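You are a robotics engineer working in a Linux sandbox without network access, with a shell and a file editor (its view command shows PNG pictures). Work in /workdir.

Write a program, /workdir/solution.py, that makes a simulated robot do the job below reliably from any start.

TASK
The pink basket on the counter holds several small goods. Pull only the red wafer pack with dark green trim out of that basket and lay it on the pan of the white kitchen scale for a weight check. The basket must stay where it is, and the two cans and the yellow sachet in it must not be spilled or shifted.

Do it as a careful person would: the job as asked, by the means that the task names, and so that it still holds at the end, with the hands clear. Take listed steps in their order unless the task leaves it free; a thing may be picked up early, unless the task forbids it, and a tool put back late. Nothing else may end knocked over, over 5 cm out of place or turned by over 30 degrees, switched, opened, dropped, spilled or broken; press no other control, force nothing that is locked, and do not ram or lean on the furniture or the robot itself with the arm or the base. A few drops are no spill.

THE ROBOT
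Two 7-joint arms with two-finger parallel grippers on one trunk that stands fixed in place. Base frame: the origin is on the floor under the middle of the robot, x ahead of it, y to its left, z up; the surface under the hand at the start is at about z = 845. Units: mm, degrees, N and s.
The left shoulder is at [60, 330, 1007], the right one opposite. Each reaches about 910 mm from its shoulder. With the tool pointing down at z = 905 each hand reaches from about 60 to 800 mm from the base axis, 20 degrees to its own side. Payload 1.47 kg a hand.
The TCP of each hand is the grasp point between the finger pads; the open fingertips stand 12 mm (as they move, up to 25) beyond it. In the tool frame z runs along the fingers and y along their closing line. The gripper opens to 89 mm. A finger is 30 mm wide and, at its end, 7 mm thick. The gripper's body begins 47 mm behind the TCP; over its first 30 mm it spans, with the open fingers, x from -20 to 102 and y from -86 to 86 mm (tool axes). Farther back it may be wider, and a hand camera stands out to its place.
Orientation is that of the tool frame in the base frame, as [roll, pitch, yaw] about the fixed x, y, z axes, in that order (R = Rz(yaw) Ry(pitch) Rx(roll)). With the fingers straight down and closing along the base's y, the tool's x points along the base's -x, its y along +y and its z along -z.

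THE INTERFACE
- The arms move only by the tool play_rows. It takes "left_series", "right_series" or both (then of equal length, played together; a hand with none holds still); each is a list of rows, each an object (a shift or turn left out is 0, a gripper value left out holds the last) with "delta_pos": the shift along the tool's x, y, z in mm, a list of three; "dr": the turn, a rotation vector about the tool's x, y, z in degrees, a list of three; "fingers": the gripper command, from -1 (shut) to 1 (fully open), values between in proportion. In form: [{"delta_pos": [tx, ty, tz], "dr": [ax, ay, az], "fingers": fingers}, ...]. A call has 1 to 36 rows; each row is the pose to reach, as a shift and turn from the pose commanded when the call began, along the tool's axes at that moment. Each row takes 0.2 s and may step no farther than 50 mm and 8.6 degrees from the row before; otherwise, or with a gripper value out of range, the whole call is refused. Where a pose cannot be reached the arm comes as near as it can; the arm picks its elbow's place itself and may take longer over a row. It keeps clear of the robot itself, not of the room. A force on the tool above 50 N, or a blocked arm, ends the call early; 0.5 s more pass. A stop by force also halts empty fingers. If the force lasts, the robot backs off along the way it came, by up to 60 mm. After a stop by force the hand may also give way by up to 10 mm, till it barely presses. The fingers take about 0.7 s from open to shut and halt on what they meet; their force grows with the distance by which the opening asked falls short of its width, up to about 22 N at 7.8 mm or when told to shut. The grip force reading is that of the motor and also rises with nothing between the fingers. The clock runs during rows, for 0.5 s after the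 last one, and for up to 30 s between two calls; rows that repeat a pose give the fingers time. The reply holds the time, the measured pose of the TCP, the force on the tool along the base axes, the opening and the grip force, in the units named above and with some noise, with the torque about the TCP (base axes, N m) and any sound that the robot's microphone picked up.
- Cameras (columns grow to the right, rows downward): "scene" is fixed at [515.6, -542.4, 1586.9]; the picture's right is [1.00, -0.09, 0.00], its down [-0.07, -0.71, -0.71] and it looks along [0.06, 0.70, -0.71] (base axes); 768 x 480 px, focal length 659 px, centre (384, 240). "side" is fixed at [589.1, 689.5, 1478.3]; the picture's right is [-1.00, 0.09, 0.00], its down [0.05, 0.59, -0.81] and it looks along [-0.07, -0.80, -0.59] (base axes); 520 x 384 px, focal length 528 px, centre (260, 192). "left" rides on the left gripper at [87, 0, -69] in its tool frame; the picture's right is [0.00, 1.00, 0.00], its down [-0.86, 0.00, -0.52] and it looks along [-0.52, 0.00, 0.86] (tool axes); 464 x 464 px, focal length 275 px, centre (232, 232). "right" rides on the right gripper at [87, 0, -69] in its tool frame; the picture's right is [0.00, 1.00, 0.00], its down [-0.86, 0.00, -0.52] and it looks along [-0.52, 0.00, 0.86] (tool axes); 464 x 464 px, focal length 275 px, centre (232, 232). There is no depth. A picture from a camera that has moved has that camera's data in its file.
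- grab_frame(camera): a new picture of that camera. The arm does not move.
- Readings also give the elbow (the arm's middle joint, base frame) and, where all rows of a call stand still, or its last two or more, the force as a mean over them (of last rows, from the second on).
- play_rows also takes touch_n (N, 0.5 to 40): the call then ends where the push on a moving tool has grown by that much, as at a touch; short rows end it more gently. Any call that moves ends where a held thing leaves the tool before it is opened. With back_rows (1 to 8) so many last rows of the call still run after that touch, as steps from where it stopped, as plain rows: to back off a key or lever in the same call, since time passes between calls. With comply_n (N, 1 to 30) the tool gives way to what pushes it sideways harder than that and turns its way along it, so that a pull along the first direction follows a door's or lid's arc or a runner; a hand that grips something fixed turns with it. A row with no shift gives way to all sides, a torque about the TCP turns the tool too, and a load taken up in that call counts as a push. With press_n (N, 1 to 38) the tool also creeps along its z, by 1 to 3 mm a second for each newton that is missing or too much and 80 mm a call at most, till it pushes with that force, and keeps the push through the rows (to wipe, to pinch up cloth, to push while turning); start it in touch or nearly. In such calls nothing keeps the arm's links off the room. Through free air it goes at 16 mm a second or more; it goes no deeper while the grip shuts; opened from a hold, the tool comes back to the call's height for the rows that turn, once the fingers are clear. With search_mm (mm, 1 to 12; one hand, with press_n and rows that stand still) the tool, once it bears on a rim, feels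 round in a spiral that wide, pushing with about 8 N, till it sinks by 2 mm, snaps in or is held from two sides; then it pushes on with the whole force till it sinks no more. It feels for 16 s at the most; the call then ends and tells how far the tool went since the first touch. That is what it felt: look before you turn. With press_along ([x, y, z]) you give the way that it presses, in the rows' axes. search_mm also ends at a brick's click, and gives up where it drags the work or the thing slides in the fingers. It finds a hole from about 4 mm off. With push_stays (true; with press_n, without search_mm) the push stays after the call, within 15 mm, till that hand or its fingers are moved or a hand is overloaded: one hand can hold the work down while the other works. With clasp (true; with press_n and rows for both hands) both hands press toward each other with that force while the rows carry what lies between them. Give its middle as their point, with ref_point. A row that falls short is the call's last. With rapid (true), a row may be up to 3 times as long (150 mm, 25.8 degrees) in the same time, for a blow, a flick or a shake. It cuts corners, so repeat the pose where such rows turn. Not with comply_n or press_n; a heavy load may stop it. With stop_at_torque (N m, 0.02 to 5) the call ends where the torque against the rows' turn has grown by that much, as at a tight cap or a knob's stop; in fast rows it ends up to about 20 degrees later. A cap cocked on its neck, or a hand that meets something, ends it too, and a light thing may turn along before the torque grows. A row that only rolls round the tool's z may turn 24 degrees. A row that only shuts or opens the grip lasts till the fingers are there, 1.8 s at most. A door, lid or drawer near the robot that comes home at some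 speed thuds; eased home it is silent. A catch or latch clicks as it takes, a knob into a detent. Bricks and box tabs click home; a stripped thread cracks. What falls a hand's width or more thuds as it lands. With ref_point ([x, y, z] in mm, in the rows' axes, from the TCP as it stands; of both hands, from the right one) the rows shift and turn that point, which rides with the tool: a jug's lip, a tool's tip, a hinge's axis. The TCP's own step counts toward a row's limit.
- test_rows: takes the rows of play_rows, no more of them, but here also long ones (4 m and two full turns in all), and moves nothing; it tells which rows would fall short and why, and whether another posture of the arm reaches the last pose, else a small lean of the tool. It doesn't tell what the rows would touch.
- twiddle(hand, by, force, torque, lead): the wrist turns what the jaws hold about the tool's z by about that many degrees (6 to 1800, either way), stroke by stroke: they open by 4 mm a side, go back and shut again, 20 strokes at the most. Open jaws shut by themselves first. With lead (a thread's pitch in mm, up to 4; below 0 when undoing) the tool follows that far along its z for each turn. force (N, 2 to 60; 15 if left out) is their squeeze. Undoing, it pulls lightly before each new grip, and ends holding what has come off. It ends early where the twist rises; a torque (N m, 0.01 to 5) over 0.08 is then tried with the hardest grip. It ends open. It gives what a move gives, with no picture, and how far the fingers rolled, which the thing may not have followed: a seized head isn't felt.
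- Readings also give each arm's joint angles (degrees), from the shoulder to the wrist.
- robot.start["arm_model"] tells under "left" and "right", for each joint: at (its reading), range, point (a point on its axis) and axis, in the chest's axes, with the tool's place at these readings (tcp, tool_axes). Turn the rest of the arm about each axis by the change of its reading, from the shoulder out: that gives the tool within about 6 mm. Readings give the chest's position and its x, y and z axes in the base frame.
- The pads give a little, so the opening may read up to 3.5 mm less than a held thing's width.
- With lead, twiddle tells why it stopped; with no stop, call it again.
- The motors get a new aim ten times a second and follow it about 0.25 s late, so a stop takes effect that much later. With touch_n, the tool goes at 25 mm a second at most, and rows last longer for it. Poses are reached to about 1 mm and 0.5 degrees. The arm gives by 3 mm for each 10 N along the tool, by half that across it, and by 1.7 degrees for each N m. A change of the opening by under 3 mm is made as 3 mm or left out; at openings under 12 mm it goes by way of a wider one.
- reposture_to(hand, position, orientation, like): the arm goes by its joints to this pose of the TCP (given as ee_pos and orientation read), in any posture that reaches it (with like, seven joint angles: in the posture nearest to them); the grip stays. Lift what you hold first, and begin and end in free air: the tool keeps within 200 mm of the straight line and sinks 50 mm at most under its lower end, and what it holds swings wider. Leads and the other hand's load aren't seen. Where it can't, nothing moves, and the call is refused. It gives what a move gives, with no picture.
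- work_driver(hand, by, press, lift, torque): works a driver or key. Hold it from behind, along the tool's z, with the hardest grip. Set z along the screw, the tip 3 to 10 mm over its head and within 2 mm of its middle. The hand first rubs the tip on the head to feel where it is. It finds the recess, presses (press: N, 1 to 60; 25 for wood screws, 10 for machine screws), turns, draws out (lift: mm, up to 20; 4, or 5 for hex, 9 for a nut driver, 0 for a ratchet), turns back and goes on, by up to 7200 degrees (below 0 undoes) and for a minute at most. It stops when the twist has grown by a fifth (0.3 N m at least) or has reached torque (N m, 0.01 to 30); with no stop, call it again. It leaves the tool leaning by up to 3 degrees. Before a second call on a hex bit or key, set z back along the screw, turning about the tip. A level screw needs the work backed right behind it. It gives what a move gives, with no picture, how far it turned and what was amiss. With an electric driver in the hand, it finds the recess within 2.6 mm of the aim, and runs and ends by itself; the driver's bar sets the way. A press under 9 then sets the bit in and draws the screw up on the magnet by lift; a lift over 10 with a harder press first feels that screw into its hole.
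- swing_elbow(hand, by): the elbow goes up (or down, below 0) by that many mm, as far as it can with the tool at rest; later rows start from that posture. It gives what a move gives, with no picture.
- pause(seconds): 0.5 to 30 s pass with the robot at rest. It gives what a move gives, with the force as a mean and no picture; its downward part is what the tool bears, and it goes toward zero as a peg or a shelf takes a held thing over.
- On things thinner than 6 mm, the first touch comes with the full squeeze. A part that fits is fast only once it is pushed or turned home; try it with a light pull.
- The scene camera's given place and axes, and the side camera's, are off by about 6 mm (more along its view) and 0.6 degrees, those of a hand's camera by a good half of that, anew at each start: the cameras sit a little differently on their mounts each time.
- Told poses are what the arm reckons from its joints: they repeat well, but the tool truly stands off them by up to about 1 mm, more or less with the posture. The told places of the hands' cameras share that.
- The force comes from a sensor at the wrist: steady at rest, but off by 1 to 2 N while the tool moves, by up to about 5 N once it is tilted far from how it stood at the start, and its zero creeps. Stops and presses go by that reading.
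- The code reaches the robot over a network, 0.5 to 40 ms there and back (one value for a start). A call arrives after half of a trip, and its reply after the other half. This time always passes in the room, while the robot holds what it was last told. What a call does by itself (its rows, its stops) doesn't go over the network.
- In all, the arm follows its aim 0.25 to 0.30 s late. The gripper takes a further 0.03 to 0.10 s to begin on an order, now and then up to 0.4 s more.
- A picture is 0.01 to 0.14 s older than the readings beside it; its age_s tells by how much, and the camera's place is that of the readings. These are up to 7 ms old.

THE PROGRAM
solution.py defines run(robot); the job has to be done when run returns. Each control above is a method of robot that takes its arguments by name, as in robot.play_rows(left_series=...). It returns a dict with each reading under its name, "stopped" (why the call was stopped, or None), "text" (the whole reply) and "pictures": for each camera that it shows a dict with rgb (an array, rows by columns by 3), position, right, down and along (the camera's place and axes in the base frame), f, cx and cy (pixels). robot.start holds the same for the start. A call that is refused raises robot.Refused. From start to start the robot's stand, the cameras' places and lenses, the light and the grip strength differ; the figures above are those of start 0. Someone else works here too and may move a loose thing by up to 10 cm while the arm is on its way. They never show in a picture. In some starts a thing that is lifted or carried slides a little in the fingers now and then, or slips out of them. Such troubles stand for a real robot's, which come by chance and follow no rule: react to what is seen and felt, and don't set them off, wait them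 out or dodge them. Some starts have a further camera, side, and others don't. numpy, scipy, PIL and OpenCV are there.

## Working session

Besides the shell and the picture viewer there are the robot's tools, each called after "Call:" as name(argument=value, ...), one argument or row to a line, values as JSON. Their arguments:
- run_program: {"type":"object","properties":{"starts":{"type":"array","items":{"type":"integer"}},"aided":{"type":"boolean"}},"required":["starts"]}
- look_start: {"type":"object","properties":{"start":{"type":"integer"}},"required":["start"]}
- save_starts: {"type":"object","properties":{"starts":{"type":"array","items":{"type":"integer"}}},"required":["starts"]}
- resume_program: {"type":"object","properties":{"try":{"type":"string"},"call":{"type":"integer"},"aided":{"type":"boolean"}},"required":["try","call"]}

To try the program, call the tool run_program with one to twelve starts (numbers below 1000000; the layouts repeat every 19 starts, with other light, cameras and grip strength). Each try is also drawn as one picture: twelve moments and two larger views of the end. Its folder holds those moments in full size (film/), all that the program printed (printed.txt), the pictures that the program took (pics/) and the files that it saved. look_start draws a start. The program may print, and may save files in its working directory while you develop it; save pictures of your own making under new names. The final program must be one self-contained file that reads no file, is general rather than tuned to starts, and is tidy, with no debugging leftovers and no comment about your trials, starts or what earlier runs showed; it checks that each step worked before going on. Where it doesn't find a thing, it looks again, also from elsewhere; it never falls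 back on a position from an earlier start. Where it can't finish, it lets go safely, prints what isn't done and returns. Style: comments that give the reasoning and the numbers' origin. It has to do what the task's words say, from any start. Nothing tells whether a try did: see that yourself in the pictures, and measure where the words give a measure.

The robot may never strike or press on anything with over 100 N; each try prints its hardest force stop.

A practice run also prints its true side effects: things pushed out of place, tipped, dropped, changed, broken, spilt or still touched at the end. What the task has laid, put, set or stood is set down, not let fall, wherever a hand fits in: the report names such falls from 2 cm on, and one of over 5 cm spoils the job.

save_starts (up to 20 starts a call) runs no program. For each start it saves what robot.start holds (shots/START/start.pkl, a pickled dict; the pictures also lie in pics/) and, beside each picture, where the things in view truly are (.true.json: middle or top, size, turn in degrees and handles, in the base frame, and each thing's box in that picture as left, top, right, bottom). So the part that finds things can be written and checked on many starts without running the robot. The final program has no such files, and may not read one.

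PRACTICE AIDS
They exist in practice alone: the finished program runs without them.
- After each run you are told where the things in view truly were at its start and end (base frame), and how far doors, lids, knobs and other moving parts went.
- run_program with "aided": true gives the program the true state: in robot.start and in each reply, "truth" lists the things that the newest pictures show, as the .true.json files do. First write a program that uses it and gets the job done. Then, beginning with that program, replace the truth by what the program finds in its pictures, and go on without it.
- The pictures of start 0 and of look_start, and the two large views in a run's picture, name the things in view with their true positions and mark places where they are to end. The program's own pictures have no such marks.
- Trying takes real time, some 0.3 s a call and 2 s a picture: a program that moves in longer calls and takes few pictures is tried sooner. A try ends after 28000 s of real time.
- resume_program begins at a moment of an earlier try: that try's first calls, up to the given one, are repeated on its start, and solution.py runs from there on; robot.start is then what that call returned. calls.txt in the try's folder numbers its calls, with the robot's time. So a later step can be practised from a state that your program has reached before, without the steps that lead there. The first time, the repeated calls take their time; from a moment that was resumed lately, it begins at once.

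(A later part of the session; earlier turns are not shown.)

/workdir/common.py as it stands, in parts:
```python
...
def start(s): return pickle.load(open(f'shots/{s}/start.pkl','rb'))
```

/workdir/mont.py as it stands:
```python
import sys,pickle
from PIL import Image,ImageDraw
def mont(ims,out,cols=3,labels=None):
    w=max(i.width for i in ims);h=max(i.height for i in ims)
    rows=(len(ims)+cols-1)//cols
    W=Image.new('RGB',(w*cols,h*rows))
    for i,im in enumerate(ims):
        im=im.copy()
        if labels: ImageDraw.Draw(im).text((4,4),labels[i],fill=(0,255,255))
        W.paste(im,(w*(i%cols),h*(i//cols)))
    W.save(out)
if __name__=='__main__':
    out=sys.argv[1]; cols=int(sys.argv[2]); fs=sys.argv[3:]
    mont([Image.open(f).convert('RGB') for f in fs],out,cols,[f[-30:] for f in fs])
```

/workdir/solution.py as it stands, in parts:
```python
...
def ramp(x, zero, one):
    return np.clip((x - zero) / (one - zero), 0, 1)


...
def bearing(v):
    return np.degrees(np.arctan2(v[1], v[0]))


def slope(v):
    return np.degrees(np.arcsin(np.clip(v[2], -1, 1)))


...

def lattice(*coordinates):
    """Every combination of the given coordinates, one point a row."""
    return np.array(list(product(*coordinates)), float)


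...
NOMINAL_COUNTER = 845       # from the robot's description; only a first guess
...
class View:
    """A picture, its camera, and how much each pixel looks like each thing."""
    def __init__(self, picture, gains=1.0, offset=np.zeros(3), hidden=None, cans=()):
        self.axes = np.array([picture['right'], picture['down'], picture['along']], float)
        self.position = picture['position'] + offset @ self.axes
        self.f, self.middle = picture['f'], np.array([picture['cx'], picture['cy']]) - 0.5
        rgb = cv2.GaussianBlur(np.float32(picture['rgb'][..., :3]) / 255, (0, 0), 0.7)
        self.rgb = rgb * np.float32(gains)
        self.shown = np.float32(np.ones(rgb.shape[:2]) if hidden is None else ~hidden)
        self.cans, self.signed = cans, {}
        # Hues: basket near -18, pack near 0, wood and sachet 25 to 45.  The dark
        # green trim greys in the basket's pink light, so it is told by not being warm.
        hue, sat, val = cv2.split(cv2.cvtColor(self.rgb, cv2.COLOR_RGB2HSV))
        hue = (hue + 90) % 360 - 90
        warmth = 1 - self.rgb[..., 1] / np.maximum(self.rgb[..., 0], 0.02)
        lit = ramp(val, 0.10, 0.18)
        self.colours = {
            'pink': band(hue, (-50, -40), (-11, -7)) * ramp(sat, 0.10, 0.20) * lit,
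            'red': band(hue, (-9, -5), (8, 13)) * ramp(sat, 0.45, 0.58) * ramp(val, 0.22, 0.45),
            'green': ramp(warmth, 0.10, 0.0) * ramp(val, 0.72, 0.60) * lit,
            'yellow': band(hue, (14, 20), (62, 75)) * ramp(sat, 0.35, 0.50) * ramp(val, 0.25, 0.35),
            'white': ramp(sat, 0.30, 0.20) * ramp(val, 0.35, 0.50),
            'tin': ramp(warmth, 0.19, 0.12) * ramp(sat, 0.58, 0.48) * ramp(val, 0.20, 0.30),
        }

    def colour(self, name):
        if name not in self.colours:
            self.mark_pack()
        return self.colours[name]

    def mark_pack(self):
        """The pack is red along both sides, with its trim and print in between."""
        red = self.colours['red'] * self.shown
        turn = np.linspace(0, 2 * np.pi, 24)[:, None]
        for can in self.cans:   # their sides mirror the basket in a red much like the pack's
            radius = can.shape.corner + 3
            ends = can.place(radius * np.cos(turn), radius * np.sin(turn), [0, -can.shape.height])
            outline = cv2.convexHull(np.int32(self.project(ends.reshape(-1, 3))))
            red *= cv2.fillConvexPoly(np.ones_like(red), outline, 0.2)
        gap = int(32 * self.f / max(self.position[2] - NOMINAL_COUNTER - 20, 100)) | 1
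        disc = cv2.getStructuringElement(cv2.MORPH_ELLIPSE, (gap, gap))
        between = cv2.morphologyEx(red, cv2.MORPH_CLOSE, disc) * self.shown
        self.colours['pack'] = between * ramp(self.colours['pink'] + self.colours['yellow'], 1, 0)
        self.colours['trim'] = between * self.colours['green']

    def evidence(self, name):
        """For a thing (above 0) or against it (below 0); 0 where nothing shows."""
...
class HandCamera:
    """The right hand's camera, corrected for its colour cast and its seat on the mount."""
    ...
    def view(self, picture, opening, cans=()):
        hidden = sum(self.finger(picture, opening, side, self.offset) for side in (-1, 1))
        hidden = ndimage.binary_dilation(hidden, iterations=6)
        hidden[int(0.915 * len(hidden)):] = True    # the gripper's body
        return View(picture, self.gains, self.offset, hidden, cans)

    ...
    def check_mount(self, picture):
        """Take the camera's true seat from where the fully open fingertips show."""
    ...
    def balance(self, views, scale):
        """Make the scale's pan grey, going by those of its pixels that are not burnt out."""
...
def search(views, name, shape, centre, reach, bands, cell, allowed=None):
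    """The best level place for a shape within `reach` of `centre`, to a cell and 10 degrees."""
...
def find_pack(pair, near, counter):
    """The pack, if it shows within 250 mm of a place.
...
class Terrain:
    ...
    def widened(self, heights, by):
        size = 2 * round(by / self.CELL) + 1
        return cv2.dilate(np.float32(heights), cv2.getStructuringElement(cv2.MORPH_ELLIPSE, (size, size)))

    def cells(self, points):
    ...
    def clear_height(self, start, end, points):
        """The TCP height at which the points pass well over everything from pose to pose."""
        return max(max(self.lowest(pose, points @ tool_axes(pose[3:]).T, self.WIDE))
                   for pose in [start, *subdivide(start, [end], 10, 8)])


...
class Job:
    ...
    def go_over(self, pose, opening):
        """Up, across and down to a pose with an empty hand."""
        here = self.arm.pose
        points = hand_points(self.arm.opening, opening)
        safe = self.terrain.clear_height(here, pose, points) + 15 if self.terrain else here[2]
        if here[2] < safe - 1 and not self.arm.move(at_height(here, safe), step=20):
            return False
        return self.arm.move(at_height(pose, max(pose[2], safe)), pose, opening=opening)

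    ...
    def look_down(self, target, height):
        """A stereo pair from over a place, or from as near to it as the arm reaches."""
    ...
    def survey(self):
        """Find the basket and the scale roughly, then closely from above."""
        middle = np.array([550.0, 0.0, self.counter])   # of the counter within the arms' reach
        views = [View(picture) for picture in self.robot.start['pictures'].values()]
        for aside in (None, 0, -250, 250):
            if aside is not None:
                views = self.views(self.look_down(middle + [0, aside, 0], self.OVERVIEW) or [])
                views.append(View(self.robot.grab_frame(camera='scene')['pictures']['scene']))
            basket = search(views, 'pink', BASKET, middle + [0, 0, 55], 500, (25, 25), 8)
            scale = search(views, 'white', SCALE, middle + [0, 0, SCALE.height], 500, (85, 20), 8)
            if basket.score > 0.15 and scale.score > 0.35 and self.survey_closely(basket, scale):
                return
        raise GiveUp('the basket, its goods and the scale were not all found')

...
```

View /tmp/vr26.png

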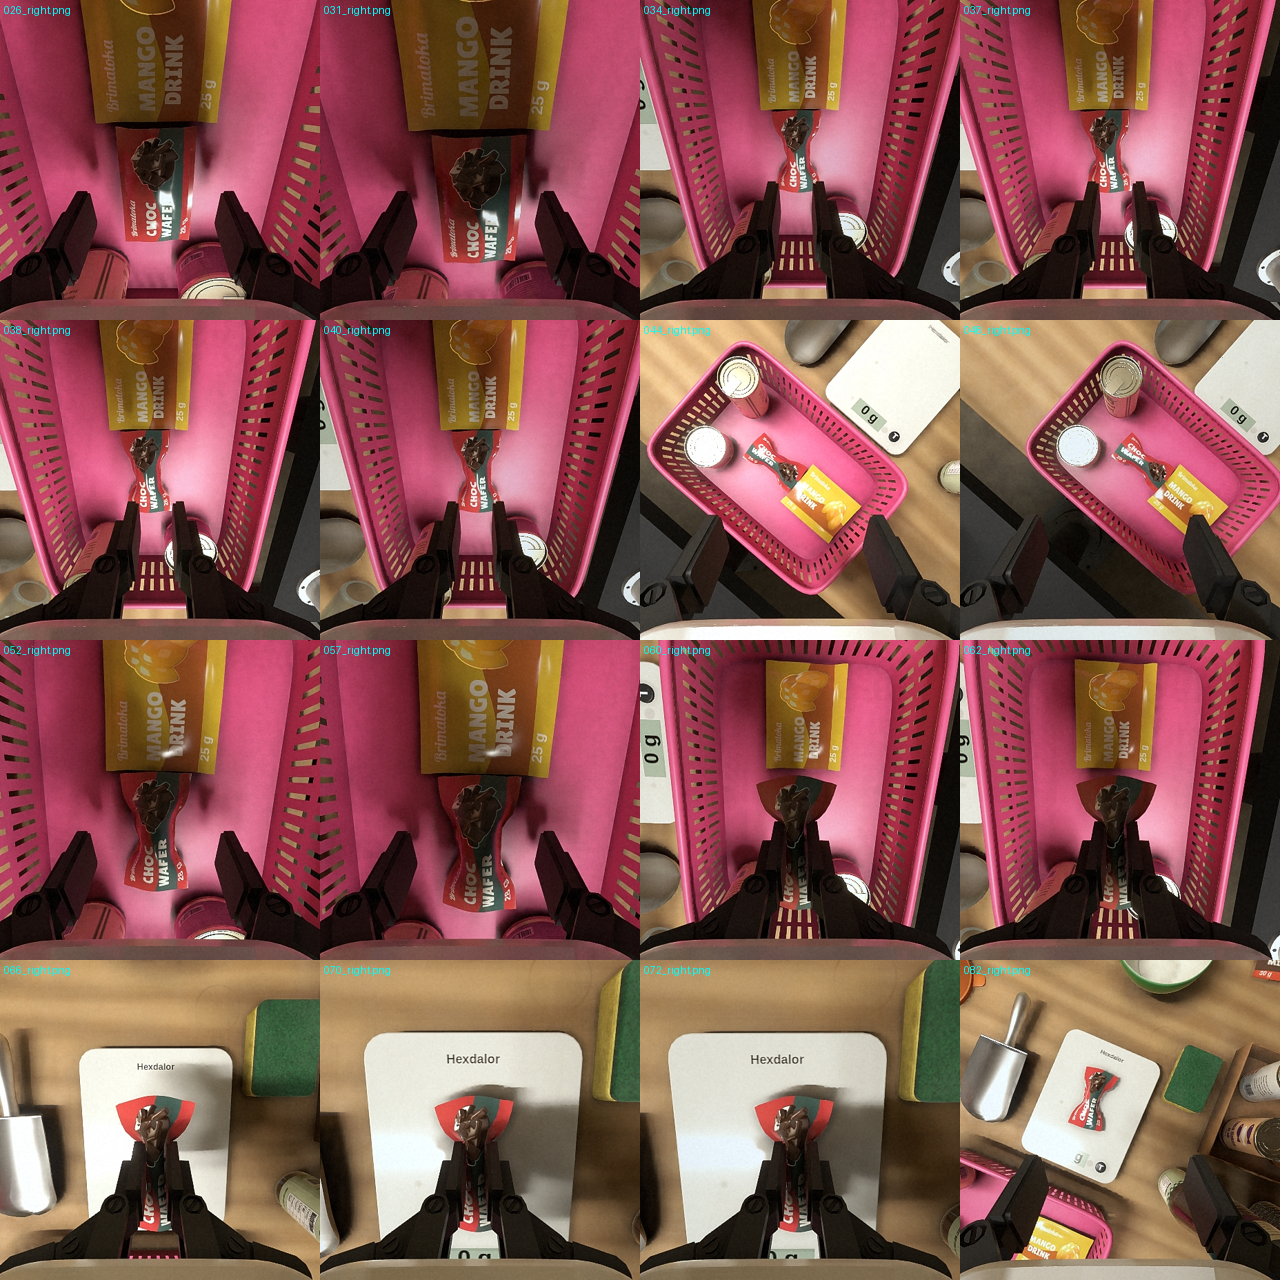

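View /tmp/vr28.png

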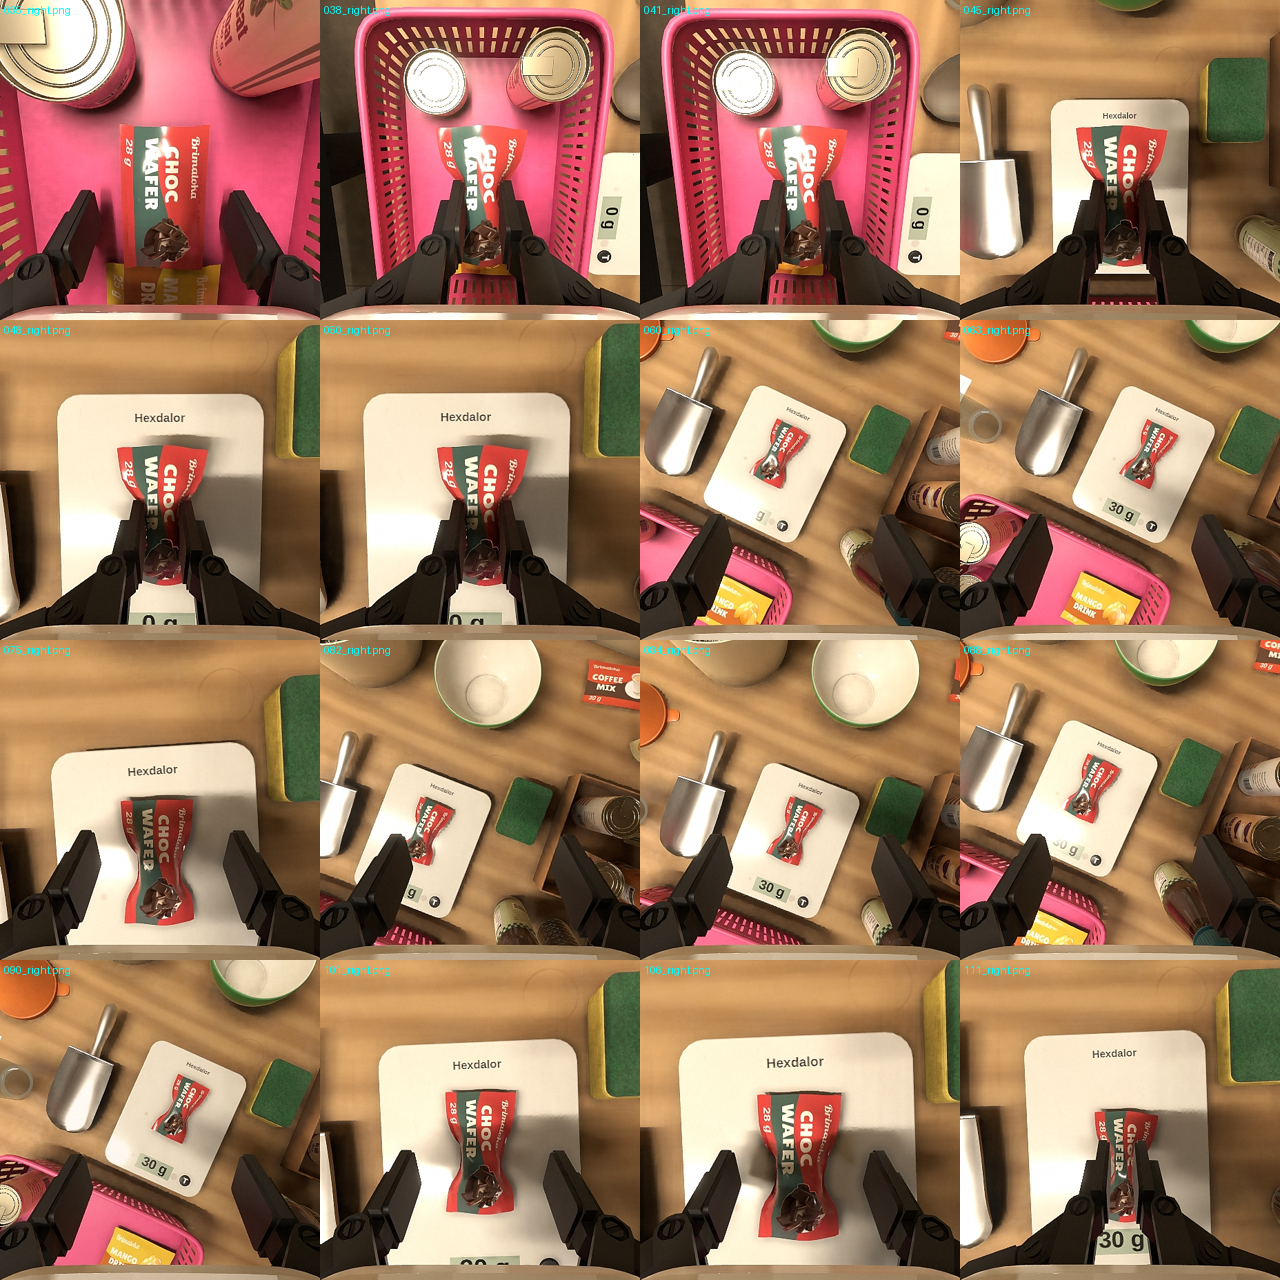

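View /tmp/vr29.png

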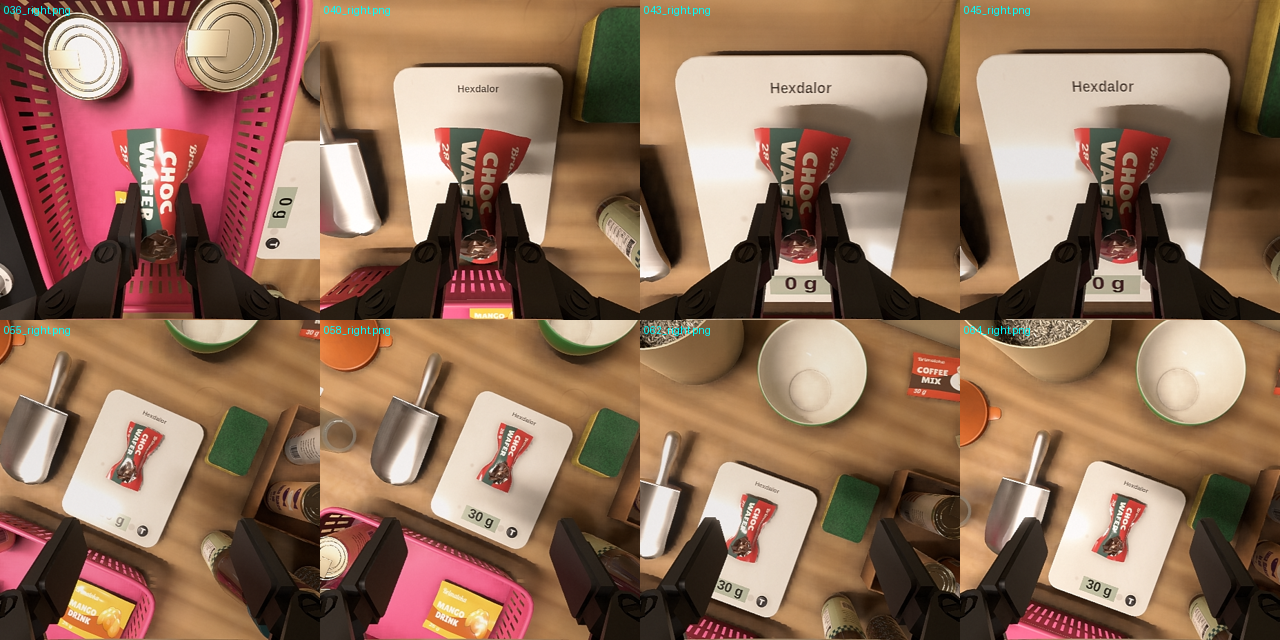

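```bash
cd /workdir && cat runs/013_start29/pics/055_right.json | head -c 900; cat > pics.py <<'E'
import json,glob
import numpy as np
from PIL import Image
def load(f):
    j=json.load(open(f[:-4]+'.json'))
    return j,np.array(Image.open(f).convert('RGB'))
E
echo; ls runs/013_start29
```

```text
{"position": [708.8, -97.8, 1171.2], "right": [0.393, -0.9195, -0.0037], "down": [-0.9195, -0.393, 0.0062], "along": [-0.0072, 0.001, -1.0], "f": 274.7, "cx": 232.0, "cy": 232.0, "age_s": 0.031}
calls.txt
film
film.png
pics
printed.txt
solution.py
```

```bash
cd /workdir && cat > pics.py <<'E'
import json,glob
import numpy as np
from PIL import Image
def load(f):
    j=json.load(open(f[:-4]+'.json'))
    j={k:np.array(v) if isinstance(v,list) else v for k,v in j.items()}
    j['rgb']=np.array(Image.open(f).convert('RGB')); return j
def rights(d): return sorted(glob.glob(f'runs/{d}/pics/*_right.png'))
def setup(d):
    import solution as S
    fs=rights(d); P=[load(f) for f in fs]
    cam=S.HandCamera(None)
    for p in P[1:7]: cam.check_mount(p)
    V=[S.View(load(f)) for f in sorted(glob.glob(f'runs/{d}/pics/000_*.png'))]; mid=np.array([550,0,845.])
    sc=S.search(V,'white',S.SCALE,mid+[0,0,18],500,(85,20),8)
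    cam.balance([cam.view(p,89) for p in P[1:3]],sc)
    return cam,{f[-13:-10]:p for f,p in zip(fs,P)}
E
cat > t9.py <<'E'
from solution import *
from pics import *
from mont import mont
ims=[]
for d,ks in (('013_start29',['055','058']),('013_start28',['060','063']),('013_start26',['082','044'])):
    cam,P=setup(d)
    for k in ks:
        v=cam.view(P[k],89)
        c=lambda a:Image.fromarray(np.uint8(np.clip(a,0,1)*255)[100:280,130:310]).resize((300,300))
        e=v.evidence('pack')
        ims+=[c(v.rgb),c(np.dstack([v.colour('red'),v.colour('green'),v.colour('white')])),c(np.dstack([v.colour('pack'),v.colour('trim'),v.colour('yellow')])),c(np.dstack([e,-e,0*e]))]
mont(ims,'/tmp/m9.png',4)
E
timeout 300 python3 t9.py
```

```text
(no output)
```

View /tmp/m9.png

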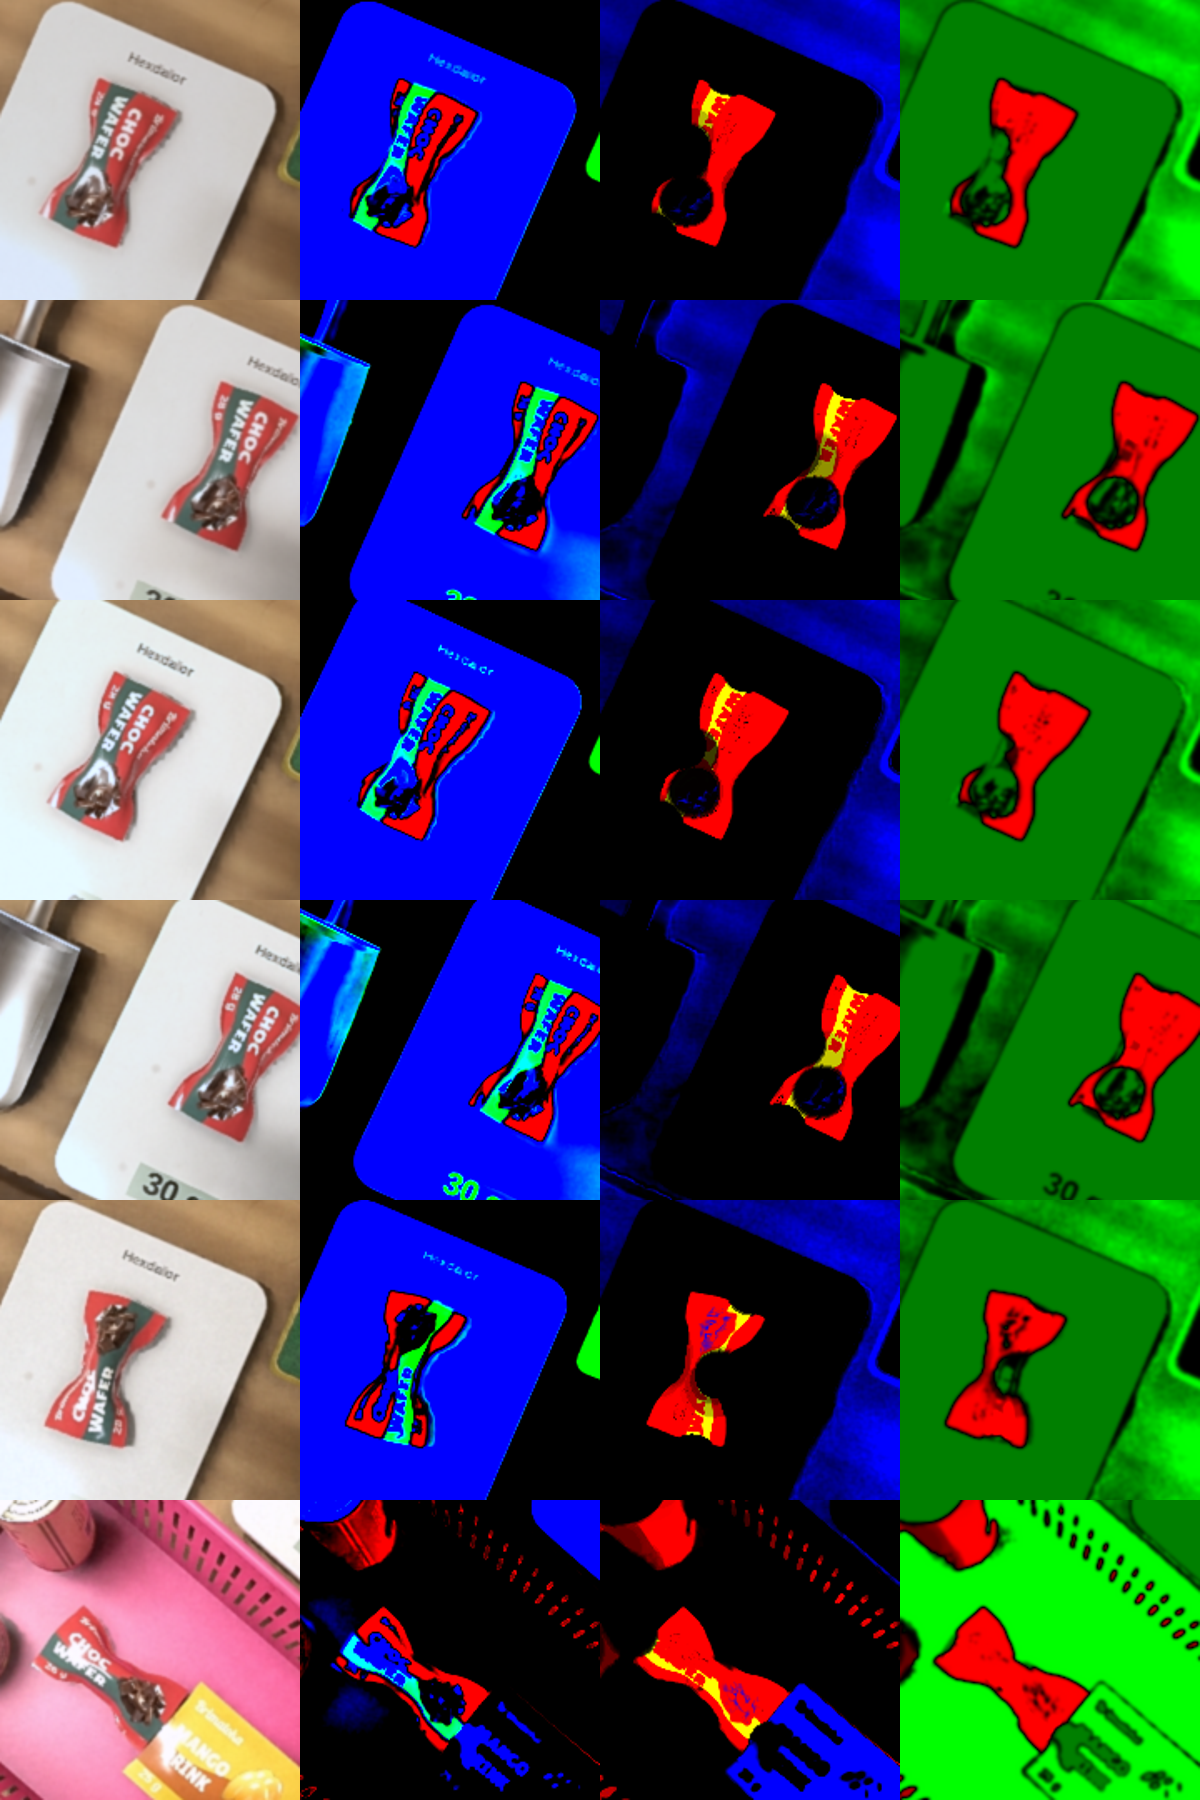

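```bash
cd /workdir && for d in runs/003_start0 runs/004_start0 runs/005_start* runs/006_start1; do echo "$d: $(grep -E '^(grip|lift|carr|shut|clos)' $d/printed.txt | sed -E 's/ j \[.*stop/ stop/; s/want \[[^]]*\]//; s/\[-?1[78][^]]*\]//' | cut -c1-95 | head -4 | tr '\n' '|')"; done | cut -c1-420; tail -32 runs/005_start1/solution.py | cut -c1-160
```

```text
runs/003_start0: close48 t 13.9  pos [505.4  64.4 877.6]  F [0.1, 0.1, -0.4] w 48.0 0.1 stop None []|close44 t 14.9  pos [505.4  64.4 877.6]  F [0.1, 0.0, -0.3] w 43.3 0.6 stop None []|close40 t 15.9  pos [505.4  64.4 877.6]  F [0.2, 0.1, -0.1] w 39.8 0.3 stop None []|close36 t 16.9  pos [505.4  64.4 877.8]  F [0.2, 0.0, 0.0] w 35.9 0.8 stop None []|
runs/004_start0: close42 t 14.0  pos [505.3  64.4 878.6]  F [0.1, 0.2, 0.0] w 42.1 0.7 stop None []|lift t 15.2  pos [505.3  64.1 917.9]  F [0.2, 0.1, -0.1] w 42.1 0.0 stop None []|close38 t 23.0  pos [505.4  64.6 878.4]  F [0.2, 0.1, 0.3] w 38.2 0.3 stop None []|lift t 24.2  pos [505.4  64.8 919. ]  F [0.1, 0.1, -0.5] w 38.2 0.6 stop None []|
runs/005_start1: close52 t 12.2  pos [455.2  16.2 879.3]  F [0.2, -0.2, -0.5] w 52.0 0.3 stop None []|close27 t 13.5  pos [455.3  16.7 879.8]  F [-1.0, 0.0, 2.6] w 24.8 1.5 stop None []|lift t 15.5  pos [454.6  15.3 974.1]  F [0.4, -0.1, -0.9] w 24.4 0.0 stop None []|carry t 18.9  pos [721.2 -51.  974.9]  F [0.1, -0.2, 0.2] w 27.2 0.0 stop None []|
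runs/005_start10: close52 t 12.2  pos [454.7  16.2 882.1]  F [-0.2, 0.0, 0.5] w 52.0 0.8 stop None []|close27 t 13.5  pos [455.3  15.7 881.6]  F [-0.1, 0.7, 1.3] w 27.1 0.1 stop None []|lift t 15.6  pos [454.7  15.8 975.2]  F [-0.6, 0.6, 0.3] w 27.1 0.0 stop None []|close52 t 27.4  pos [477.3  28.7 882.2]  F [-0.6, -0.3, 0.6] w 52.0 1.0 stop None []|
runs/005_start11: close52 t 12.3  pos [505.2  16.8 878.8]  F [0.1, 0.1, 0.0] w 51.8 0.6 stop None []|close27 t 13.1  pos [505.7  15.6 879.2]  F [0.0, 0.2, 0.3] w 27.4 1.1 stop None []|lift t 15.0  pos [504.2  15.6 974.6]  F [0.1, 0.1, 0.1] w 27.4 0.6 stop None []|carry t 18.1  pos [771.1 -49.7 975.5]  F [-0.3, 0.3, -0.1] w 27.4 0.7 stop None []|
runs/005_start12: close52 t 12.3  pos [505.3  16.  881.1]  F [0.1, 0.2, -0.2] w 52.1 0.1 stop None []|close27 t 13.2  pos [505.4  16.2 881.2]  F [0.6, 0.7, 0.0] w 27.3 0.5 stop None []|lift t 15.1  pos [504.7  16.  974.4]  F [0.3, 0.1, -0.8] w 27.3 0.1 stop None []|
runs/005_start2: close52 t 12.1  pos [505.2  16.  879. ]  F [-0.2, 0.3, 0.6] w 51.9 0.5 stop None []|close27 t 13.4  pos [505.2  15.7 880.5]  F [0.2, 0.6, 1.3] w 25.2 1.5 stop None []|lift t 15.3  pos [504.4  15.6 974.3]  F [0.0, 0.4, -0.3] w 25.2 0.4 stop None []|carry t 18.3  pos [771.1 -51.1 974.9]  F [0.1, 0.2, 0.1] w 25.2 0.9 stop None []|
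runs/005_start3: close52 t 12.4  pos [504.7  66.1 879.3]  F [-0.2, -0.3, 0.3] w 52.0 0.0 stop None []|close27 t 13.7  pos [505.7  66.6 880. ]  F [-0.1, -0.2, 0.9] w 26.5 1.2 stop None []|lift t 15.7  pos [505.2  65.5 975.1]  F [-0.2, 0.3, 0.2] w 26.0 0.4 stop None []|carry t 19.5  pos [770.8  -1.  975.2]  F [-0.4, 0.1, 0.4] w 26.0 0.2 stop None []|
runs/005_start4: close52 t 12.5  pos [454.8  16.4 880. ]  F [-0.3, 0.2, -0.1] w 51.8 0.1 stop None []|close27 t 13.8  pos [455.3  15.9 879.1]  F [0.1, 0.0, 0.5] w 25.6 1.1 stop None []|lift t 15.8  pos [455.1  16.2 975.1]  F [-0.4, 0.4, -0.5] w 25.6 0.5 stop None []|carry t 18.6  pos [720.2 -50.6 975.1]  F [0.1, 0.3, -0.6] w 25.6 0.8 stop None []|
runs/005_start5: close52 t 11.5  pos [504.9  15.9 879.9]  F [0.3, 0.2, -0.1] w 51.9 0.0 stop None []|close27 t 12.2  pos [504.7  15.8 880. ]  F [0.3, 0.2, 0.2] w 27.7 1.7 stop None []|lift t 14.2  pos [505.6  15.3 975.7]  F [0.1, 0.3, -0.3] w 27.3 0.6 stop None []|carry t 17.7  pos [771.3 -49.8 974.8]  F [0.0, -0.2, -0.4] w 27.3 0.6 stop None []|
runs/005_start6: close52 t 11.9  pos [504.9  65.5 878.7]  F [0.6, -0.1, -0.3] w 52.1 0.5 stop None []|close27 t 13.3  pos [505.3  66.6 879.1]  F [0.3, -0.4, 0.8] w 26.2 1.0 stop None []|lift t 15.2  pos [505.   65.7 974.7]  F [0.0, 0.3, -0.3] w 26.2 0.3 stop None []|carry t 18.2  pos [ 7.714e+02 -2.000e-01  9.751e+02]  F [0.1, 0.1, -0.2] w 26.2 0.5 stop None [|
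runs/005_start7: close52 t 12.2  pos [455.3  16.3 879.5]  F [-0.1, -0.3, -0.3] w 51.8 0.8 stop None []|close27 t 13.5  pos [455.   16.4 879.7]  F [0.2, -0.4, 0.4] w 25.2 1.5 stop None []|lift t 15.5  pos [454.8  15.2 974.6]  F [0.1, 0.0, -0.8] w 25.2 0.4 stop None []|carry t 18.5  pos [721.6 -50.2 974.8]  F [-0.6, -0.2, -1.0] w 25.2 0.8 stop None []|
runs/005_start8: close52 t 12.3  pos [504.3  16.2 880. ]  F [-0.1, -0.2, 0.2] w 52.0 0.3 stop None []|close27 t 13.6  pos [505.7  16.4 879.7]  F [-0.4, 0.4, 1.3] w 27.2 1.2 stop None []|lift t 15.5  pos [504.6  16.  974.4]  F [-0.5, 0.0, -0.1] w 27.2 0.7 stop None []|carry t 18.4  pos [771.7 -49.9 974.8]  F [0.6, 0.0, 0.0] w 27.2 0.8 stop None []|
runs/005_start9: close52 t 11.8  pos [504.3  66.4 879.3]  F [0.0, 0.2, -0.1] w 51.9 0.4 stop None []|close27 t 12.5  pos [506.1  65.8 880. ]  F [-0.4, -0.1, 0.4] w 26.9 1.6 stop None []|lift t 14.5  pos [504.5  66.2 975.5]  F [-0.1, 0.2, -0.5] w 26.5 0.5 stop None []|carry t 17.4  pos [770.7  -1.3 974.3]  F [-0.7, 0.6, -0.1] w 26.5 1.1 stop None []|
runs/006_start1: close 13.5 [455.3  16.3 880.2] 19.2 1.8 [0.3, 0.0, 1.4] None ([456.0, 20.0, 859.0], [859.0, 858|close 14.9 [455.4  16.2 880.6] 14.0 1.3 [0.9, -0.4, 0.8] None ([455.0, 20.0, 859.0], [861.0, 86|lift 16.9 [454.6  16.2 974.4] 13.6 1.1 [0.1, -0.2, -0.4] None ([454.0, 20.0, 952.0], [954.0, 95|carry 19.9 [718.  -49.4 976.5] 13.2 0.1 [-0.1, 0.2, -0.1] stopped in row 12 (right hand): the h|
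    for attempt in range(3):
        for z in (1030, 940):
            c, h = pack()
            if h>150: h-=180
            R = tool_axes(h, L); u = np.array([np.cos(np.radians(h)), np.sin(np.radians(h)), 0])
            p = c - 2*u
            a.move([p[0], p[1], z], R, tag='hover', width=76); upd(a.r)
            look('right', 'hover%d' % z)
        f = c[2]-10
        a.move([p[0], p[1], f+35], R, tag='down', step=15); upd(a.r)
        a.move([p[0], p[1], f+10], R, tag='touch', step=2, touch_n=2.5); upd(a.r)
        p[2] = a.pos[2]+8.5
        a.move(p, R, tag='up'); upd(a.r)
        for w in (52, 27):
            a.move(p, R, width=w, tag='close%d' % w); upd(a.r)
        a.move([p[0], p[1], 975], R, tag='lift', step=15); upd(a.r)
        look('right', 'lifted')
        if pack()[0][2] < 930: print('LOST at lift'); continue
        g = np.array(T['kitchen scale pan']['top'])
        h = np.degrees(np.arctan2(g[1]+330, g[0]-60))
        R = tool_axes(h, L); u = np.array([np.cos(np.radians(h)), np.sin(np.radians(h)), 0])
        p = g - 2*u
        a.move([p[0], p[1], 975], R, tag='carry', step=25); upd(a.r)
        look('right', 'carried')
        if pack()[0][2] < 930: print('LOST at carry'); continue
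        g = np.array(T['kitchen scale pan']['top']); p = g - 2*u
        a.move([p[0], p[1], 905], R, tag='lower', step=20); upd(a.r)
        a.move([p[0], p[1], 880], R, tag='touch', step=2, touch_n=2); upd(a.r)
        a.move(a.pos, a.R, width=76, tag='open'); upd(a.r)
        a.move([p[0]-30*u[0], p[1]-30*u[1], 1020], R, tag='away', step=20); upd(a.r)
        look('right', 'away')
        break
```

```bash
cd /workdir && python3 - <<'E'
s=open('solution.py').read()
s=s.replace("""            'green': ramp(warmth, 0.10, 0.0) * ramp(val, 0.72, 0.60) * lit,
""","""            'green': ramp(warmth, -0.06, -0.16) * ramp(val, 0.72, 0.60) * lit,
            'greyish': ramp(warmth, 0.10, 0.0) * ramp(val, 0.72, 0.60) * lit,
""")
s=s.replace("""        gap = int(32 * self.f / max(self.position[2] - NOMINAL_COUNTER - 20, 100)) | 1
        disc = cv2.getStructuringElement(cv2.MORPH_ELLIPSE, (gap, gap))
        between = cv2.morphologyEx(red, cv2.MORPH_CLOSE, disc) * self.shown
        self.colours['pack'] = between * ramp(self.colours['pink'] + self.colours['yellow'], 1, 0)
        self.colours['trim'] = between * self.colours['green']
""","""        # The trim is 15 mm wide; the widest gap, a picture of chocolate, is 35.
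        per_mm = self.f / max(self.position[2] - NOMINAL_COUNTER - 20, 100)
        trim = self.colours['green'] * cv2.dilate(red, disc(18 * per_mm))
        between = cv2.morphologyEx(np.maximum(red, trim), cv2.MORPH_CLOSE, disc(18 * per_mm)) * self.shown
        self.colours['pack'] = between * ramp(self.colours['pink'] + self.colours['yellow'], 1, 0)
        self.colours['trim'] = between * self.colours['greyish']
""")
s=s.replace("""def lattice(*coordinates):""","""def disc(radius):
    return cv2.getStructuringElement(cv2.MORPH_ELLIPSE, (2 * round(radius) + 1,) * 2)


def lattice(*coordinates):""")
s=s.replace("""        size = 2 * round(by / self.CELL) + 1
        return cv2.dilate(np.float32(heights), cv2.getStructuringElement(cv2.MORPH_ELLIPSE, (size, size)))
""","""        return cv2.dilate(np.float32(heights), disc(by / self.CELL))
""")
open('solution.py','w').write(s)
E
cat > t10.py <<'E'
from solution import *
from pics import *
import re,sys,time
np.set_printoptions(precision=1,suppress=True)
ends={'012_start25':(775,-1),'013_start26':(717,-50),'013_start27':(767,-49),'013_start28':(764,-1),'013_start29':(724,-46),'013_start30':(768,-50),'013_start31':(767,-50),'013_start32':(766,-51),'013_start33':(772,-50)}
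for d,e in ends.items():
    cam,P=setup(d); ks=sorted(P)
    prs=[ks[-2:]]
    if '28' in d: prs.append(['060','063'])
    if '29' in d: prs=[['055','058'],['062','064']]
    for pr in prs:
        pair=[cam.view(P[k],89) for k in pr]; t0=time.time()
        p=find_pack(pair,np.r_[e,870.],845)
        print(d,pr,p and (p.centre-[*e,872],round(bearing(p.axes[:,0])),round(slope(p.axes[:,0])),round(slope(p.axes[:,1])),round(p.score,2)),round(time.time()-t0,1))
E
timeout 500 python3 t10.py; timeout 300 python3 t9.py;  timeout 500 python3 t8.py 13 14 15 16 17 18 19 20 21 22 23 24 | cut -c1-160
```

```text
012_start25 ['060', '062'] (array([-0.7, -3.4,  2.7]), 176, -1, -3, 0.62) 0.8
013_start26 ['082', '084'] (array([ 0.2, -2. ,  3.9]), 5, -2, 8, 0.51) 0.5
013_start27 ['058', '061'] (array([-1.4,  1.6,  2.2]), 1, -3, 6, 0.6) 0.7
013_start28 ['162', '164'] (array([-2.1, -2.2,  1.8]), -2, 3, 5, 0.49) 0.7
013_start28 ['060', '063'] (array([ 4.6, -1.3,  2.3]), -2, 0, 1, 0.62) 0.6
013_start29 ['055', '058'] (array([ 1. , -0.9,  5.2]), -1, 0, 0, 0.57) 0.6
013_start29 ['062', '064'] (array([ 5.1, -0.3,  6.2]), -1, -1, 8, 0.54) 0.9
013_start30 ['059', '061'] (array([-2. , -0.2,  2.7]), 1, -2, 8, 0.59) 0.8
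013_start31 ['058', '060'] (array([-1.7,  0.3,  2.4]), 1, -3, 6, 0.6) 0.6
013_start32 ['058', '060'] (array([-1.3, -0.3,  3.7]), 0, -2, 8, 0.62) 1.0
013_start33 ['060', '063'] (array([ 2. , -0.6,  2.5]), -177, 2, -5, 0.6) 0.9
13 pack [505.  18. 859.] rough [ -3.   -12.    11.79] 0.78 (array([ 1.17, -3.01, -2.39]), 0.93, np.float32(0.141))
13 fallen [657. -39. 871.] rough [12.    0.   -0.21] 0.62 (array([ 9.72, -2.48, -4.74]), 0.58, np.float32(0.098))
14 pack [505.  18. 859.] rough [ -3.   -12.    10.71] 0.79 (array([-0.26, -5.53, -0.68]), 0.89, np.float32(0.108))
14 fallen [505.   8. 858.] rough [ -3.   -12.    11.71] 0.64 (array([ 0.2 , -3.97, -1.22]), 0.75, np.float32(0.086))
15 pack [505.  18. 859.] rough [-3.   -9.   12.41] 0.76 (array([-1.65, -2.31,  1.68]), 0.91, np.float32(0.123))
15 fallen [551.  25. 858.] rough [-3.   -9.   13.41] 0.78 (array([-1.19, -1.43,  1.47]), 0.91, np.float32(0.125))
16 pack [505.  18. 859.] rough [-3.   -6.   12.78] 0.76 (array([-0.02,  1.49, -4.2 ]), 0.9, np.float32(0.135))
16 fallen [581.  -7. 880.] rough [ 0.    0.   -8.22] 0.6 (array([-0.97,  0.73, -2.58]), 0.73, np.float32(0.063))
17 pack [505.  18. 859.] rough [-3.  -9.  12.4] 0.76 (array([-1.29, -2.14,  0.86]), 0.93, np.float32(0.145))
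17 fallen [541.  28. 858.] rough [-3.  -9.  13.4] 0.77 (array([-0.85, -2.17,  0.86]), 0.9, np.float32(0.137))
18 pack [505.  18. 859.] rough [ 0.   -9.   12.26] 0.77 (array([ 1.53, -1.73,  2.19]), 0.9, np.float32(0.118))
18 fallen [592.  -8. 890.] rough [  9.     0.   -18.74] 0.6 (array([ 0.16, -2.99,  2.25]), 0.64, np.float32(0.027))
19 pack [505.  68. 859.] rough [ 0.   -9.   11.68] 0.78 (array([ 1.7 , -1.59,  2.54]), 0.89, np.float32(0.1))
19 fallen [547.  45. 858.] rough [ 6.    3.   12.68] 0.61 (array([ 4.07,  0.73, -5.94]), 0.78, np.float32(0.069))
20 pack [455.  18. 859.] rough [-3.   -9.   10.97] 0.79 (array([-0.55, -0.29, -0.38]), 0.89, np.float32(0.118))
20 fallen [603. -20. 883.] rough [  3.     6.   -13.03] 0.56 (array([ 0.59,  1.27, -0.31]), 0.54, np.float32(0.099))
21 pack [505.  18. 859.] rough [-3.   -9.   11.75] 0.74 (array([-1.05, -1.54, -0.39]), 0.89, np.float32(0.102))
21 fallen [506.   2. 859.] rough [-3.   -9.   11.75] 0.61 (array([-0.28,  0.11, -1.23]), 0.76, np.float32(0.091))
22 pack [505.  68. 859.] rough [ 0.   -9.   11.51] 0.73 (array([ 0.84, -2.67,  3.09]), 0.89, np.float32(0.119))
22 fallen [654.  29. 883.] rough [  6.     3.   -12.49] 0.56 (array([ 0.77, -0.88,  7.75]), 0.55, np.float32(0.106))
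23 pack [455.  18. 859.] rough [-3.   -9.   12.04] 0.79 (array([ 0.32,  0.06, -0.26]), 0.91, np.float32(0.113))
23 fallen [487.  25. 858.] rough [-3.   -9.   13.04] 0.67 (array([0.15, 0.42, 0.43]), 0.81, np.float32(0.096))
24 pack [505.  18. 859.] rough [ -3.   -12.    10.93] 0.79 (array([ 0.16, -5.44, -0.54]), 0.92, np.float32(0.12))
24 fallen [538.  -2. 858.] rough [ 3.   -3.   11.93] 0.67 (array([ 0.6 , -4.22, -1.21]), 0.82, np.float32(0.085))
```

```bash
cd /workdir && python3 - <<'E'
s=open('solution.py').read()
s=s.replace("""        safe = self.terrain.clear_height(here, pose, points) + 15 if self.terrain else here[2]
""","""        safe = self.counter + 260   # until the room is mapped: over any bottle
        if self.terrain:
            safe = self.terrain.clear_height(here, pose, points) + 15
""")
s=s.replace("""        views = [View(picture) for picture in self.robot.start['pictures'].values()]
        for aside in (None, 0, -250, 250):
            if aside is not None:
                views = self.views(self.look_down(middle + [0, aside, 0], self.OVERVIEW) or [])
                views.append(View(self.robot.grab_frame(camera='scene')['pictures']['scene']))
""","""        views = [View(picture) for picture in self.robot.start['pictures'].values()]
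        for aside in (None, 0, -250, 250):
            if aside is not None:
                views = self.views(self.look_down(middle + [0, aside, 0], self.OVERVIEW) or [])
            views.append(View(self.robot.grab_frame(camera='scene')['pictures']['scene']))
""")
open('solution.py','w').write(s)
E
sed -n 12,18p runs/007_start15/calls.txt | tr '\n' ';'; echo; sed -n 28,40p runs/007_start13/calls.txt | tr '\n' ';'; echo; cat runs/008_start23/calls.txt | tr '\n' ';'; echo; cut -c1-130 runs/008_start23/printed.txt | head -20
```

```text
12 14.7 s play_rows;13 14.7 s grab_frame;14 16.8 s play_rows;15 16.9 s grab_frame;16 17.9 s play_rows;17 17.9 s grab_frame;18 19.1 s play_rows;
28 29.0 s grab_frame;29 30.1 s play_rows;30 31.2 s play_rows;31 31.2 s grab_frame;32 32.6 s play_rows;33 32.6 s grab_frame;34 33.7 s play_rows;35 33.7 s grab_frame;36 33.7 s grab_frame;
1 2.8 s play_rows;2 6.0 s play_rows;3 6.0 s grab_frame;4 7.4 s play_rows;5 7.4 s grab_frame;6 8.4 s play_rows;7 10.6 s play_rows;8 11.3 s play_rows;9 12.1 s play_rows;10 12.1 s grab_frame;11 12.9 s play_rows;12 12.9 s grab_frame;13 14.1 s play_rows;14 14.2 s grab_frame;15 15.4 s play_rows;16 15.4 s grab_frame;17 16.7 s play_rows;18 16.7 s grab_frame;19 17.9 s play_rows;20 18.0 s grab_frame;21 18.8 s play_rows;22 20.9 s play_rows;23 21.7 s play_rows;24 23.0 s play_rows;25 23.1 s grab_frame;26 23.8 s play_rows;27 23.9 s grab_frame;28 25.1 s play_rows;29 25.1 s grab_frame;30 26.3 s play_rows;31 26.3 s grab_frame;32 27.1 s play_rows;33 27.1 s grab_frame;34 28.4 s play_rows;35 28.4 s grab_frame;36 29.2 s play_rows;37 31.3 s play_rows;38 32.0 s play_rows;39 33.5 s play_rows;40 33.5 s grab_frame;41 34.3 s play_rows;42 34.3 s grab_frame;43 35.5 s play_rows;44 35.5 s grab_frame;45 36.8 s play_rows;46 36.8 s grab_frame;47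 39.4 s play_rows;48 39.4 s grab_frame;49 42.7 s play_rows;50 42.8 s grab_frame;51 44.4 s play_rows;52 46.7 s play_rows;53 47.5 s play_rows;54 48.8 s play_rows;55 50.3 s play_rows;56 50.3 s grab_frame;
hover [455.0, 18.0, 859.0]; hover [410.0, 19.0, 859.0];   stop stopped in row 8 (right hand): the force on the tool changed [410.6
gripped [410.0, 19.0, 857.0]; lifted [410.0, 19.0, 858.0]; lifted [410.0, 19.0, 858.0]; lifted [410.0, 19.0, 858.0]; hover [410.0,
gripped [407.0, 19.0, 858.0]; lifted [408.0, 19.0, 858.0]; lifted [408.0, 19.0, 858.0]; lifted [408.0, 19.0, 858.0]; hover [408.0,
gripped [408.0, 19.0, 858.0]; lifted [408.0, 19.0, 858.0]; lifted [408.0, 19.0, 858.0]; lifted [408.0, 19.0, 858.0]; turned [408.0
end [408.0, 19.0, 858.0]; 
```

Call:
resume_program(
  try="007_start15",
  call=16,
)

```text
start 15: the program ran to its end; ended at 181 s after 120 calls; force stops 0; side effects: none; picture: runs/014_start15/film.png
truly, at the start (base frame, mm): wafer pack middle [505.0, 18.0, 859.0], turned -90.0 degrees; kitchen scale pan top [773.0, -50.0, 863.0], turned -90.0 degrees; liver spread can middle [455.0, 110.0, 867.0], turned -90.0 degrees; mango drink sachet middle [505.0, -88.0, 853.0], turned -90.0 degrees; meat loaf can middle [560.0, 113.0, 891.0], turned -90.0 degrees; pink basket middle [505.0, 0.0, 879.0], turned -90.0 degrees; refill bottle cap middle [700.0, 225.0, 1033.0], turned -90.0 degrees; empty refill bottle middle [700.0, 225.0, 942.0], turned -90.0 degrees; fish sauce cap middle [690.0, -230.0, 1011.0], turned -50.0 degrees; soy sauce cap middle [680.0, -315.0, 1033.0], turned -160.0 degrees; fish sauce bottle middle [690.0, -230.0, 930.0], turned -50.0 degrees; credit slip middle [700.0, 322.0, 846.0], its own corners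 [[635.0, 286.0, 845.0], [762.0, 282.0, 845.0], [765.0, 358.0, 845.0], [638.0, 362.0, 845.0]], 100% lying open; soy sauce bottle middle [680.0, -315.0, 942.0], turned -160.0 degrees; kitchen scale tare button middle [669.0, -105.0, 864.0], slid to -0.0 (shut 0.0, open 2.0); soy sauce cap middle [695.0, -400.0, 1033.0], turned 70.0 degrees; coin middle [675.0, 440.0, 846.0], turned -90.0 degrees
truly, at the end (base frame, mm): wafer pack middle [771.0, -58.0, 872.0]; kitchen scale pan top [773.0, -50.0, 863.0], turned -90.0 degrees; liver spread can middle [455.0, 110.0, 867.0], turned -90.0 degrees; mango drink sachet middle [505.0, -88.0, 853.0], turned -90.0 degrees; meat loaf can middle [560.0, 113.0, 891.0], turned -90.0 degrees; pink basket middle [505.0, 0.0, 879.0], turned -90.0 degrees; kitchen scale middle [755.0, -50.0, 854.0], turned -90.0 degrees; kitchen scale tare button middle [669.0, -105.0, 864.0], slid to -0.0 (shut 0.0, open 2.0); fish sauce cap middle [690.0, -230.0, 1011.0], turned -50.0 degrees; fish sauce bottle middle [690.0, -230.0, 930.0], turned -50.0 degrees; sponge middle [860.0, -185.0, 861.0], turned 0.0 degrees; rice scoop middle [770.0, 110.0, 866.0], turned 2.0 degrees; tuna can middle [810.0, -295.0, 893.0], turned -165.0 degrees; soy sauce cap middle [680.0, -315.0, 1033.0], turned -160.0 degrees; soy sauce bottle middle [680.0, -315.0, 942.0], turned -160.0 degrees; weighing bowl middle [1020.0, -60.0, 879.0], turned -90.0 degrees
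truly, parts that move: kitchen scale tare button slides from 0 (shut) to 2 (open) mm: -0 at the start, -0 to -0 on the way, -0 at the end
Scores: basket 0.81 scale 0.75 cans [0.8, 0.82] sachet 0.69
Basket at [503.0, -1.0, 915.0], turned 90 degrees; scale at [754.0, -49.0, 865.0], turned 0 degrees.
Wafer pack at [550.0, 24.0, 863.0], turned -90 degrees.
  pitch -1 roll 0 score 0.91
  grasp (3.8, [546.0, 27.0, 883.0, -82.0, 10.0, 10.0], 72, 6)
  drag (1.1, [549.0, 24.0, 883.0, 0.0, 10.0, 0.0], [-34.0, 9.0, 0.0])
Sliding the pack to where the fingers fit round it.
Wafer pack at [518.0, 32.0, 859.0], turned -89 degrees.
  pitch -1 roll 3 score 0.93
  grasp (0.7, [518.0, 27.0, 881.0, 91.0, 20.0, 0.0], 80, 10)
  recheck [-0.4  0.2 -0. ] turn 0 score 1.00
  touched False height 880.9 planned 880.9
  recheck [-0.  0. -0.] turn 0 score 0.96
  held? area 6454 corr 0.61
  held? area 3650 corr 0.45
  held? area 4011 corr 0.51
  held? area 0
  held? area 0
The pack has left the fingers.
Wafer pack at [518.0, 33.0, 860.0], turned 92 degrees.
  pitch 0 roll -1 score 0.75
  grasp (0.6, [518.0, 27.0, 881.0, 92.0, 20.0, 0.0], 80, 10)
  recheck [-0.3 -0.9 -0. ] turn 2 score 0.80
  touched False height 880.9 planned 880.9
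  recheck [ 0.2 -0.   0. ] turn 1 score 0.76
  held? area 8988 corr 0.99
  held? area 7371 corr 0.83
  held? area 7309 corr 0.98
Not done: the wafer pack is not laid on the pan (the way to the pan is blocked).
```

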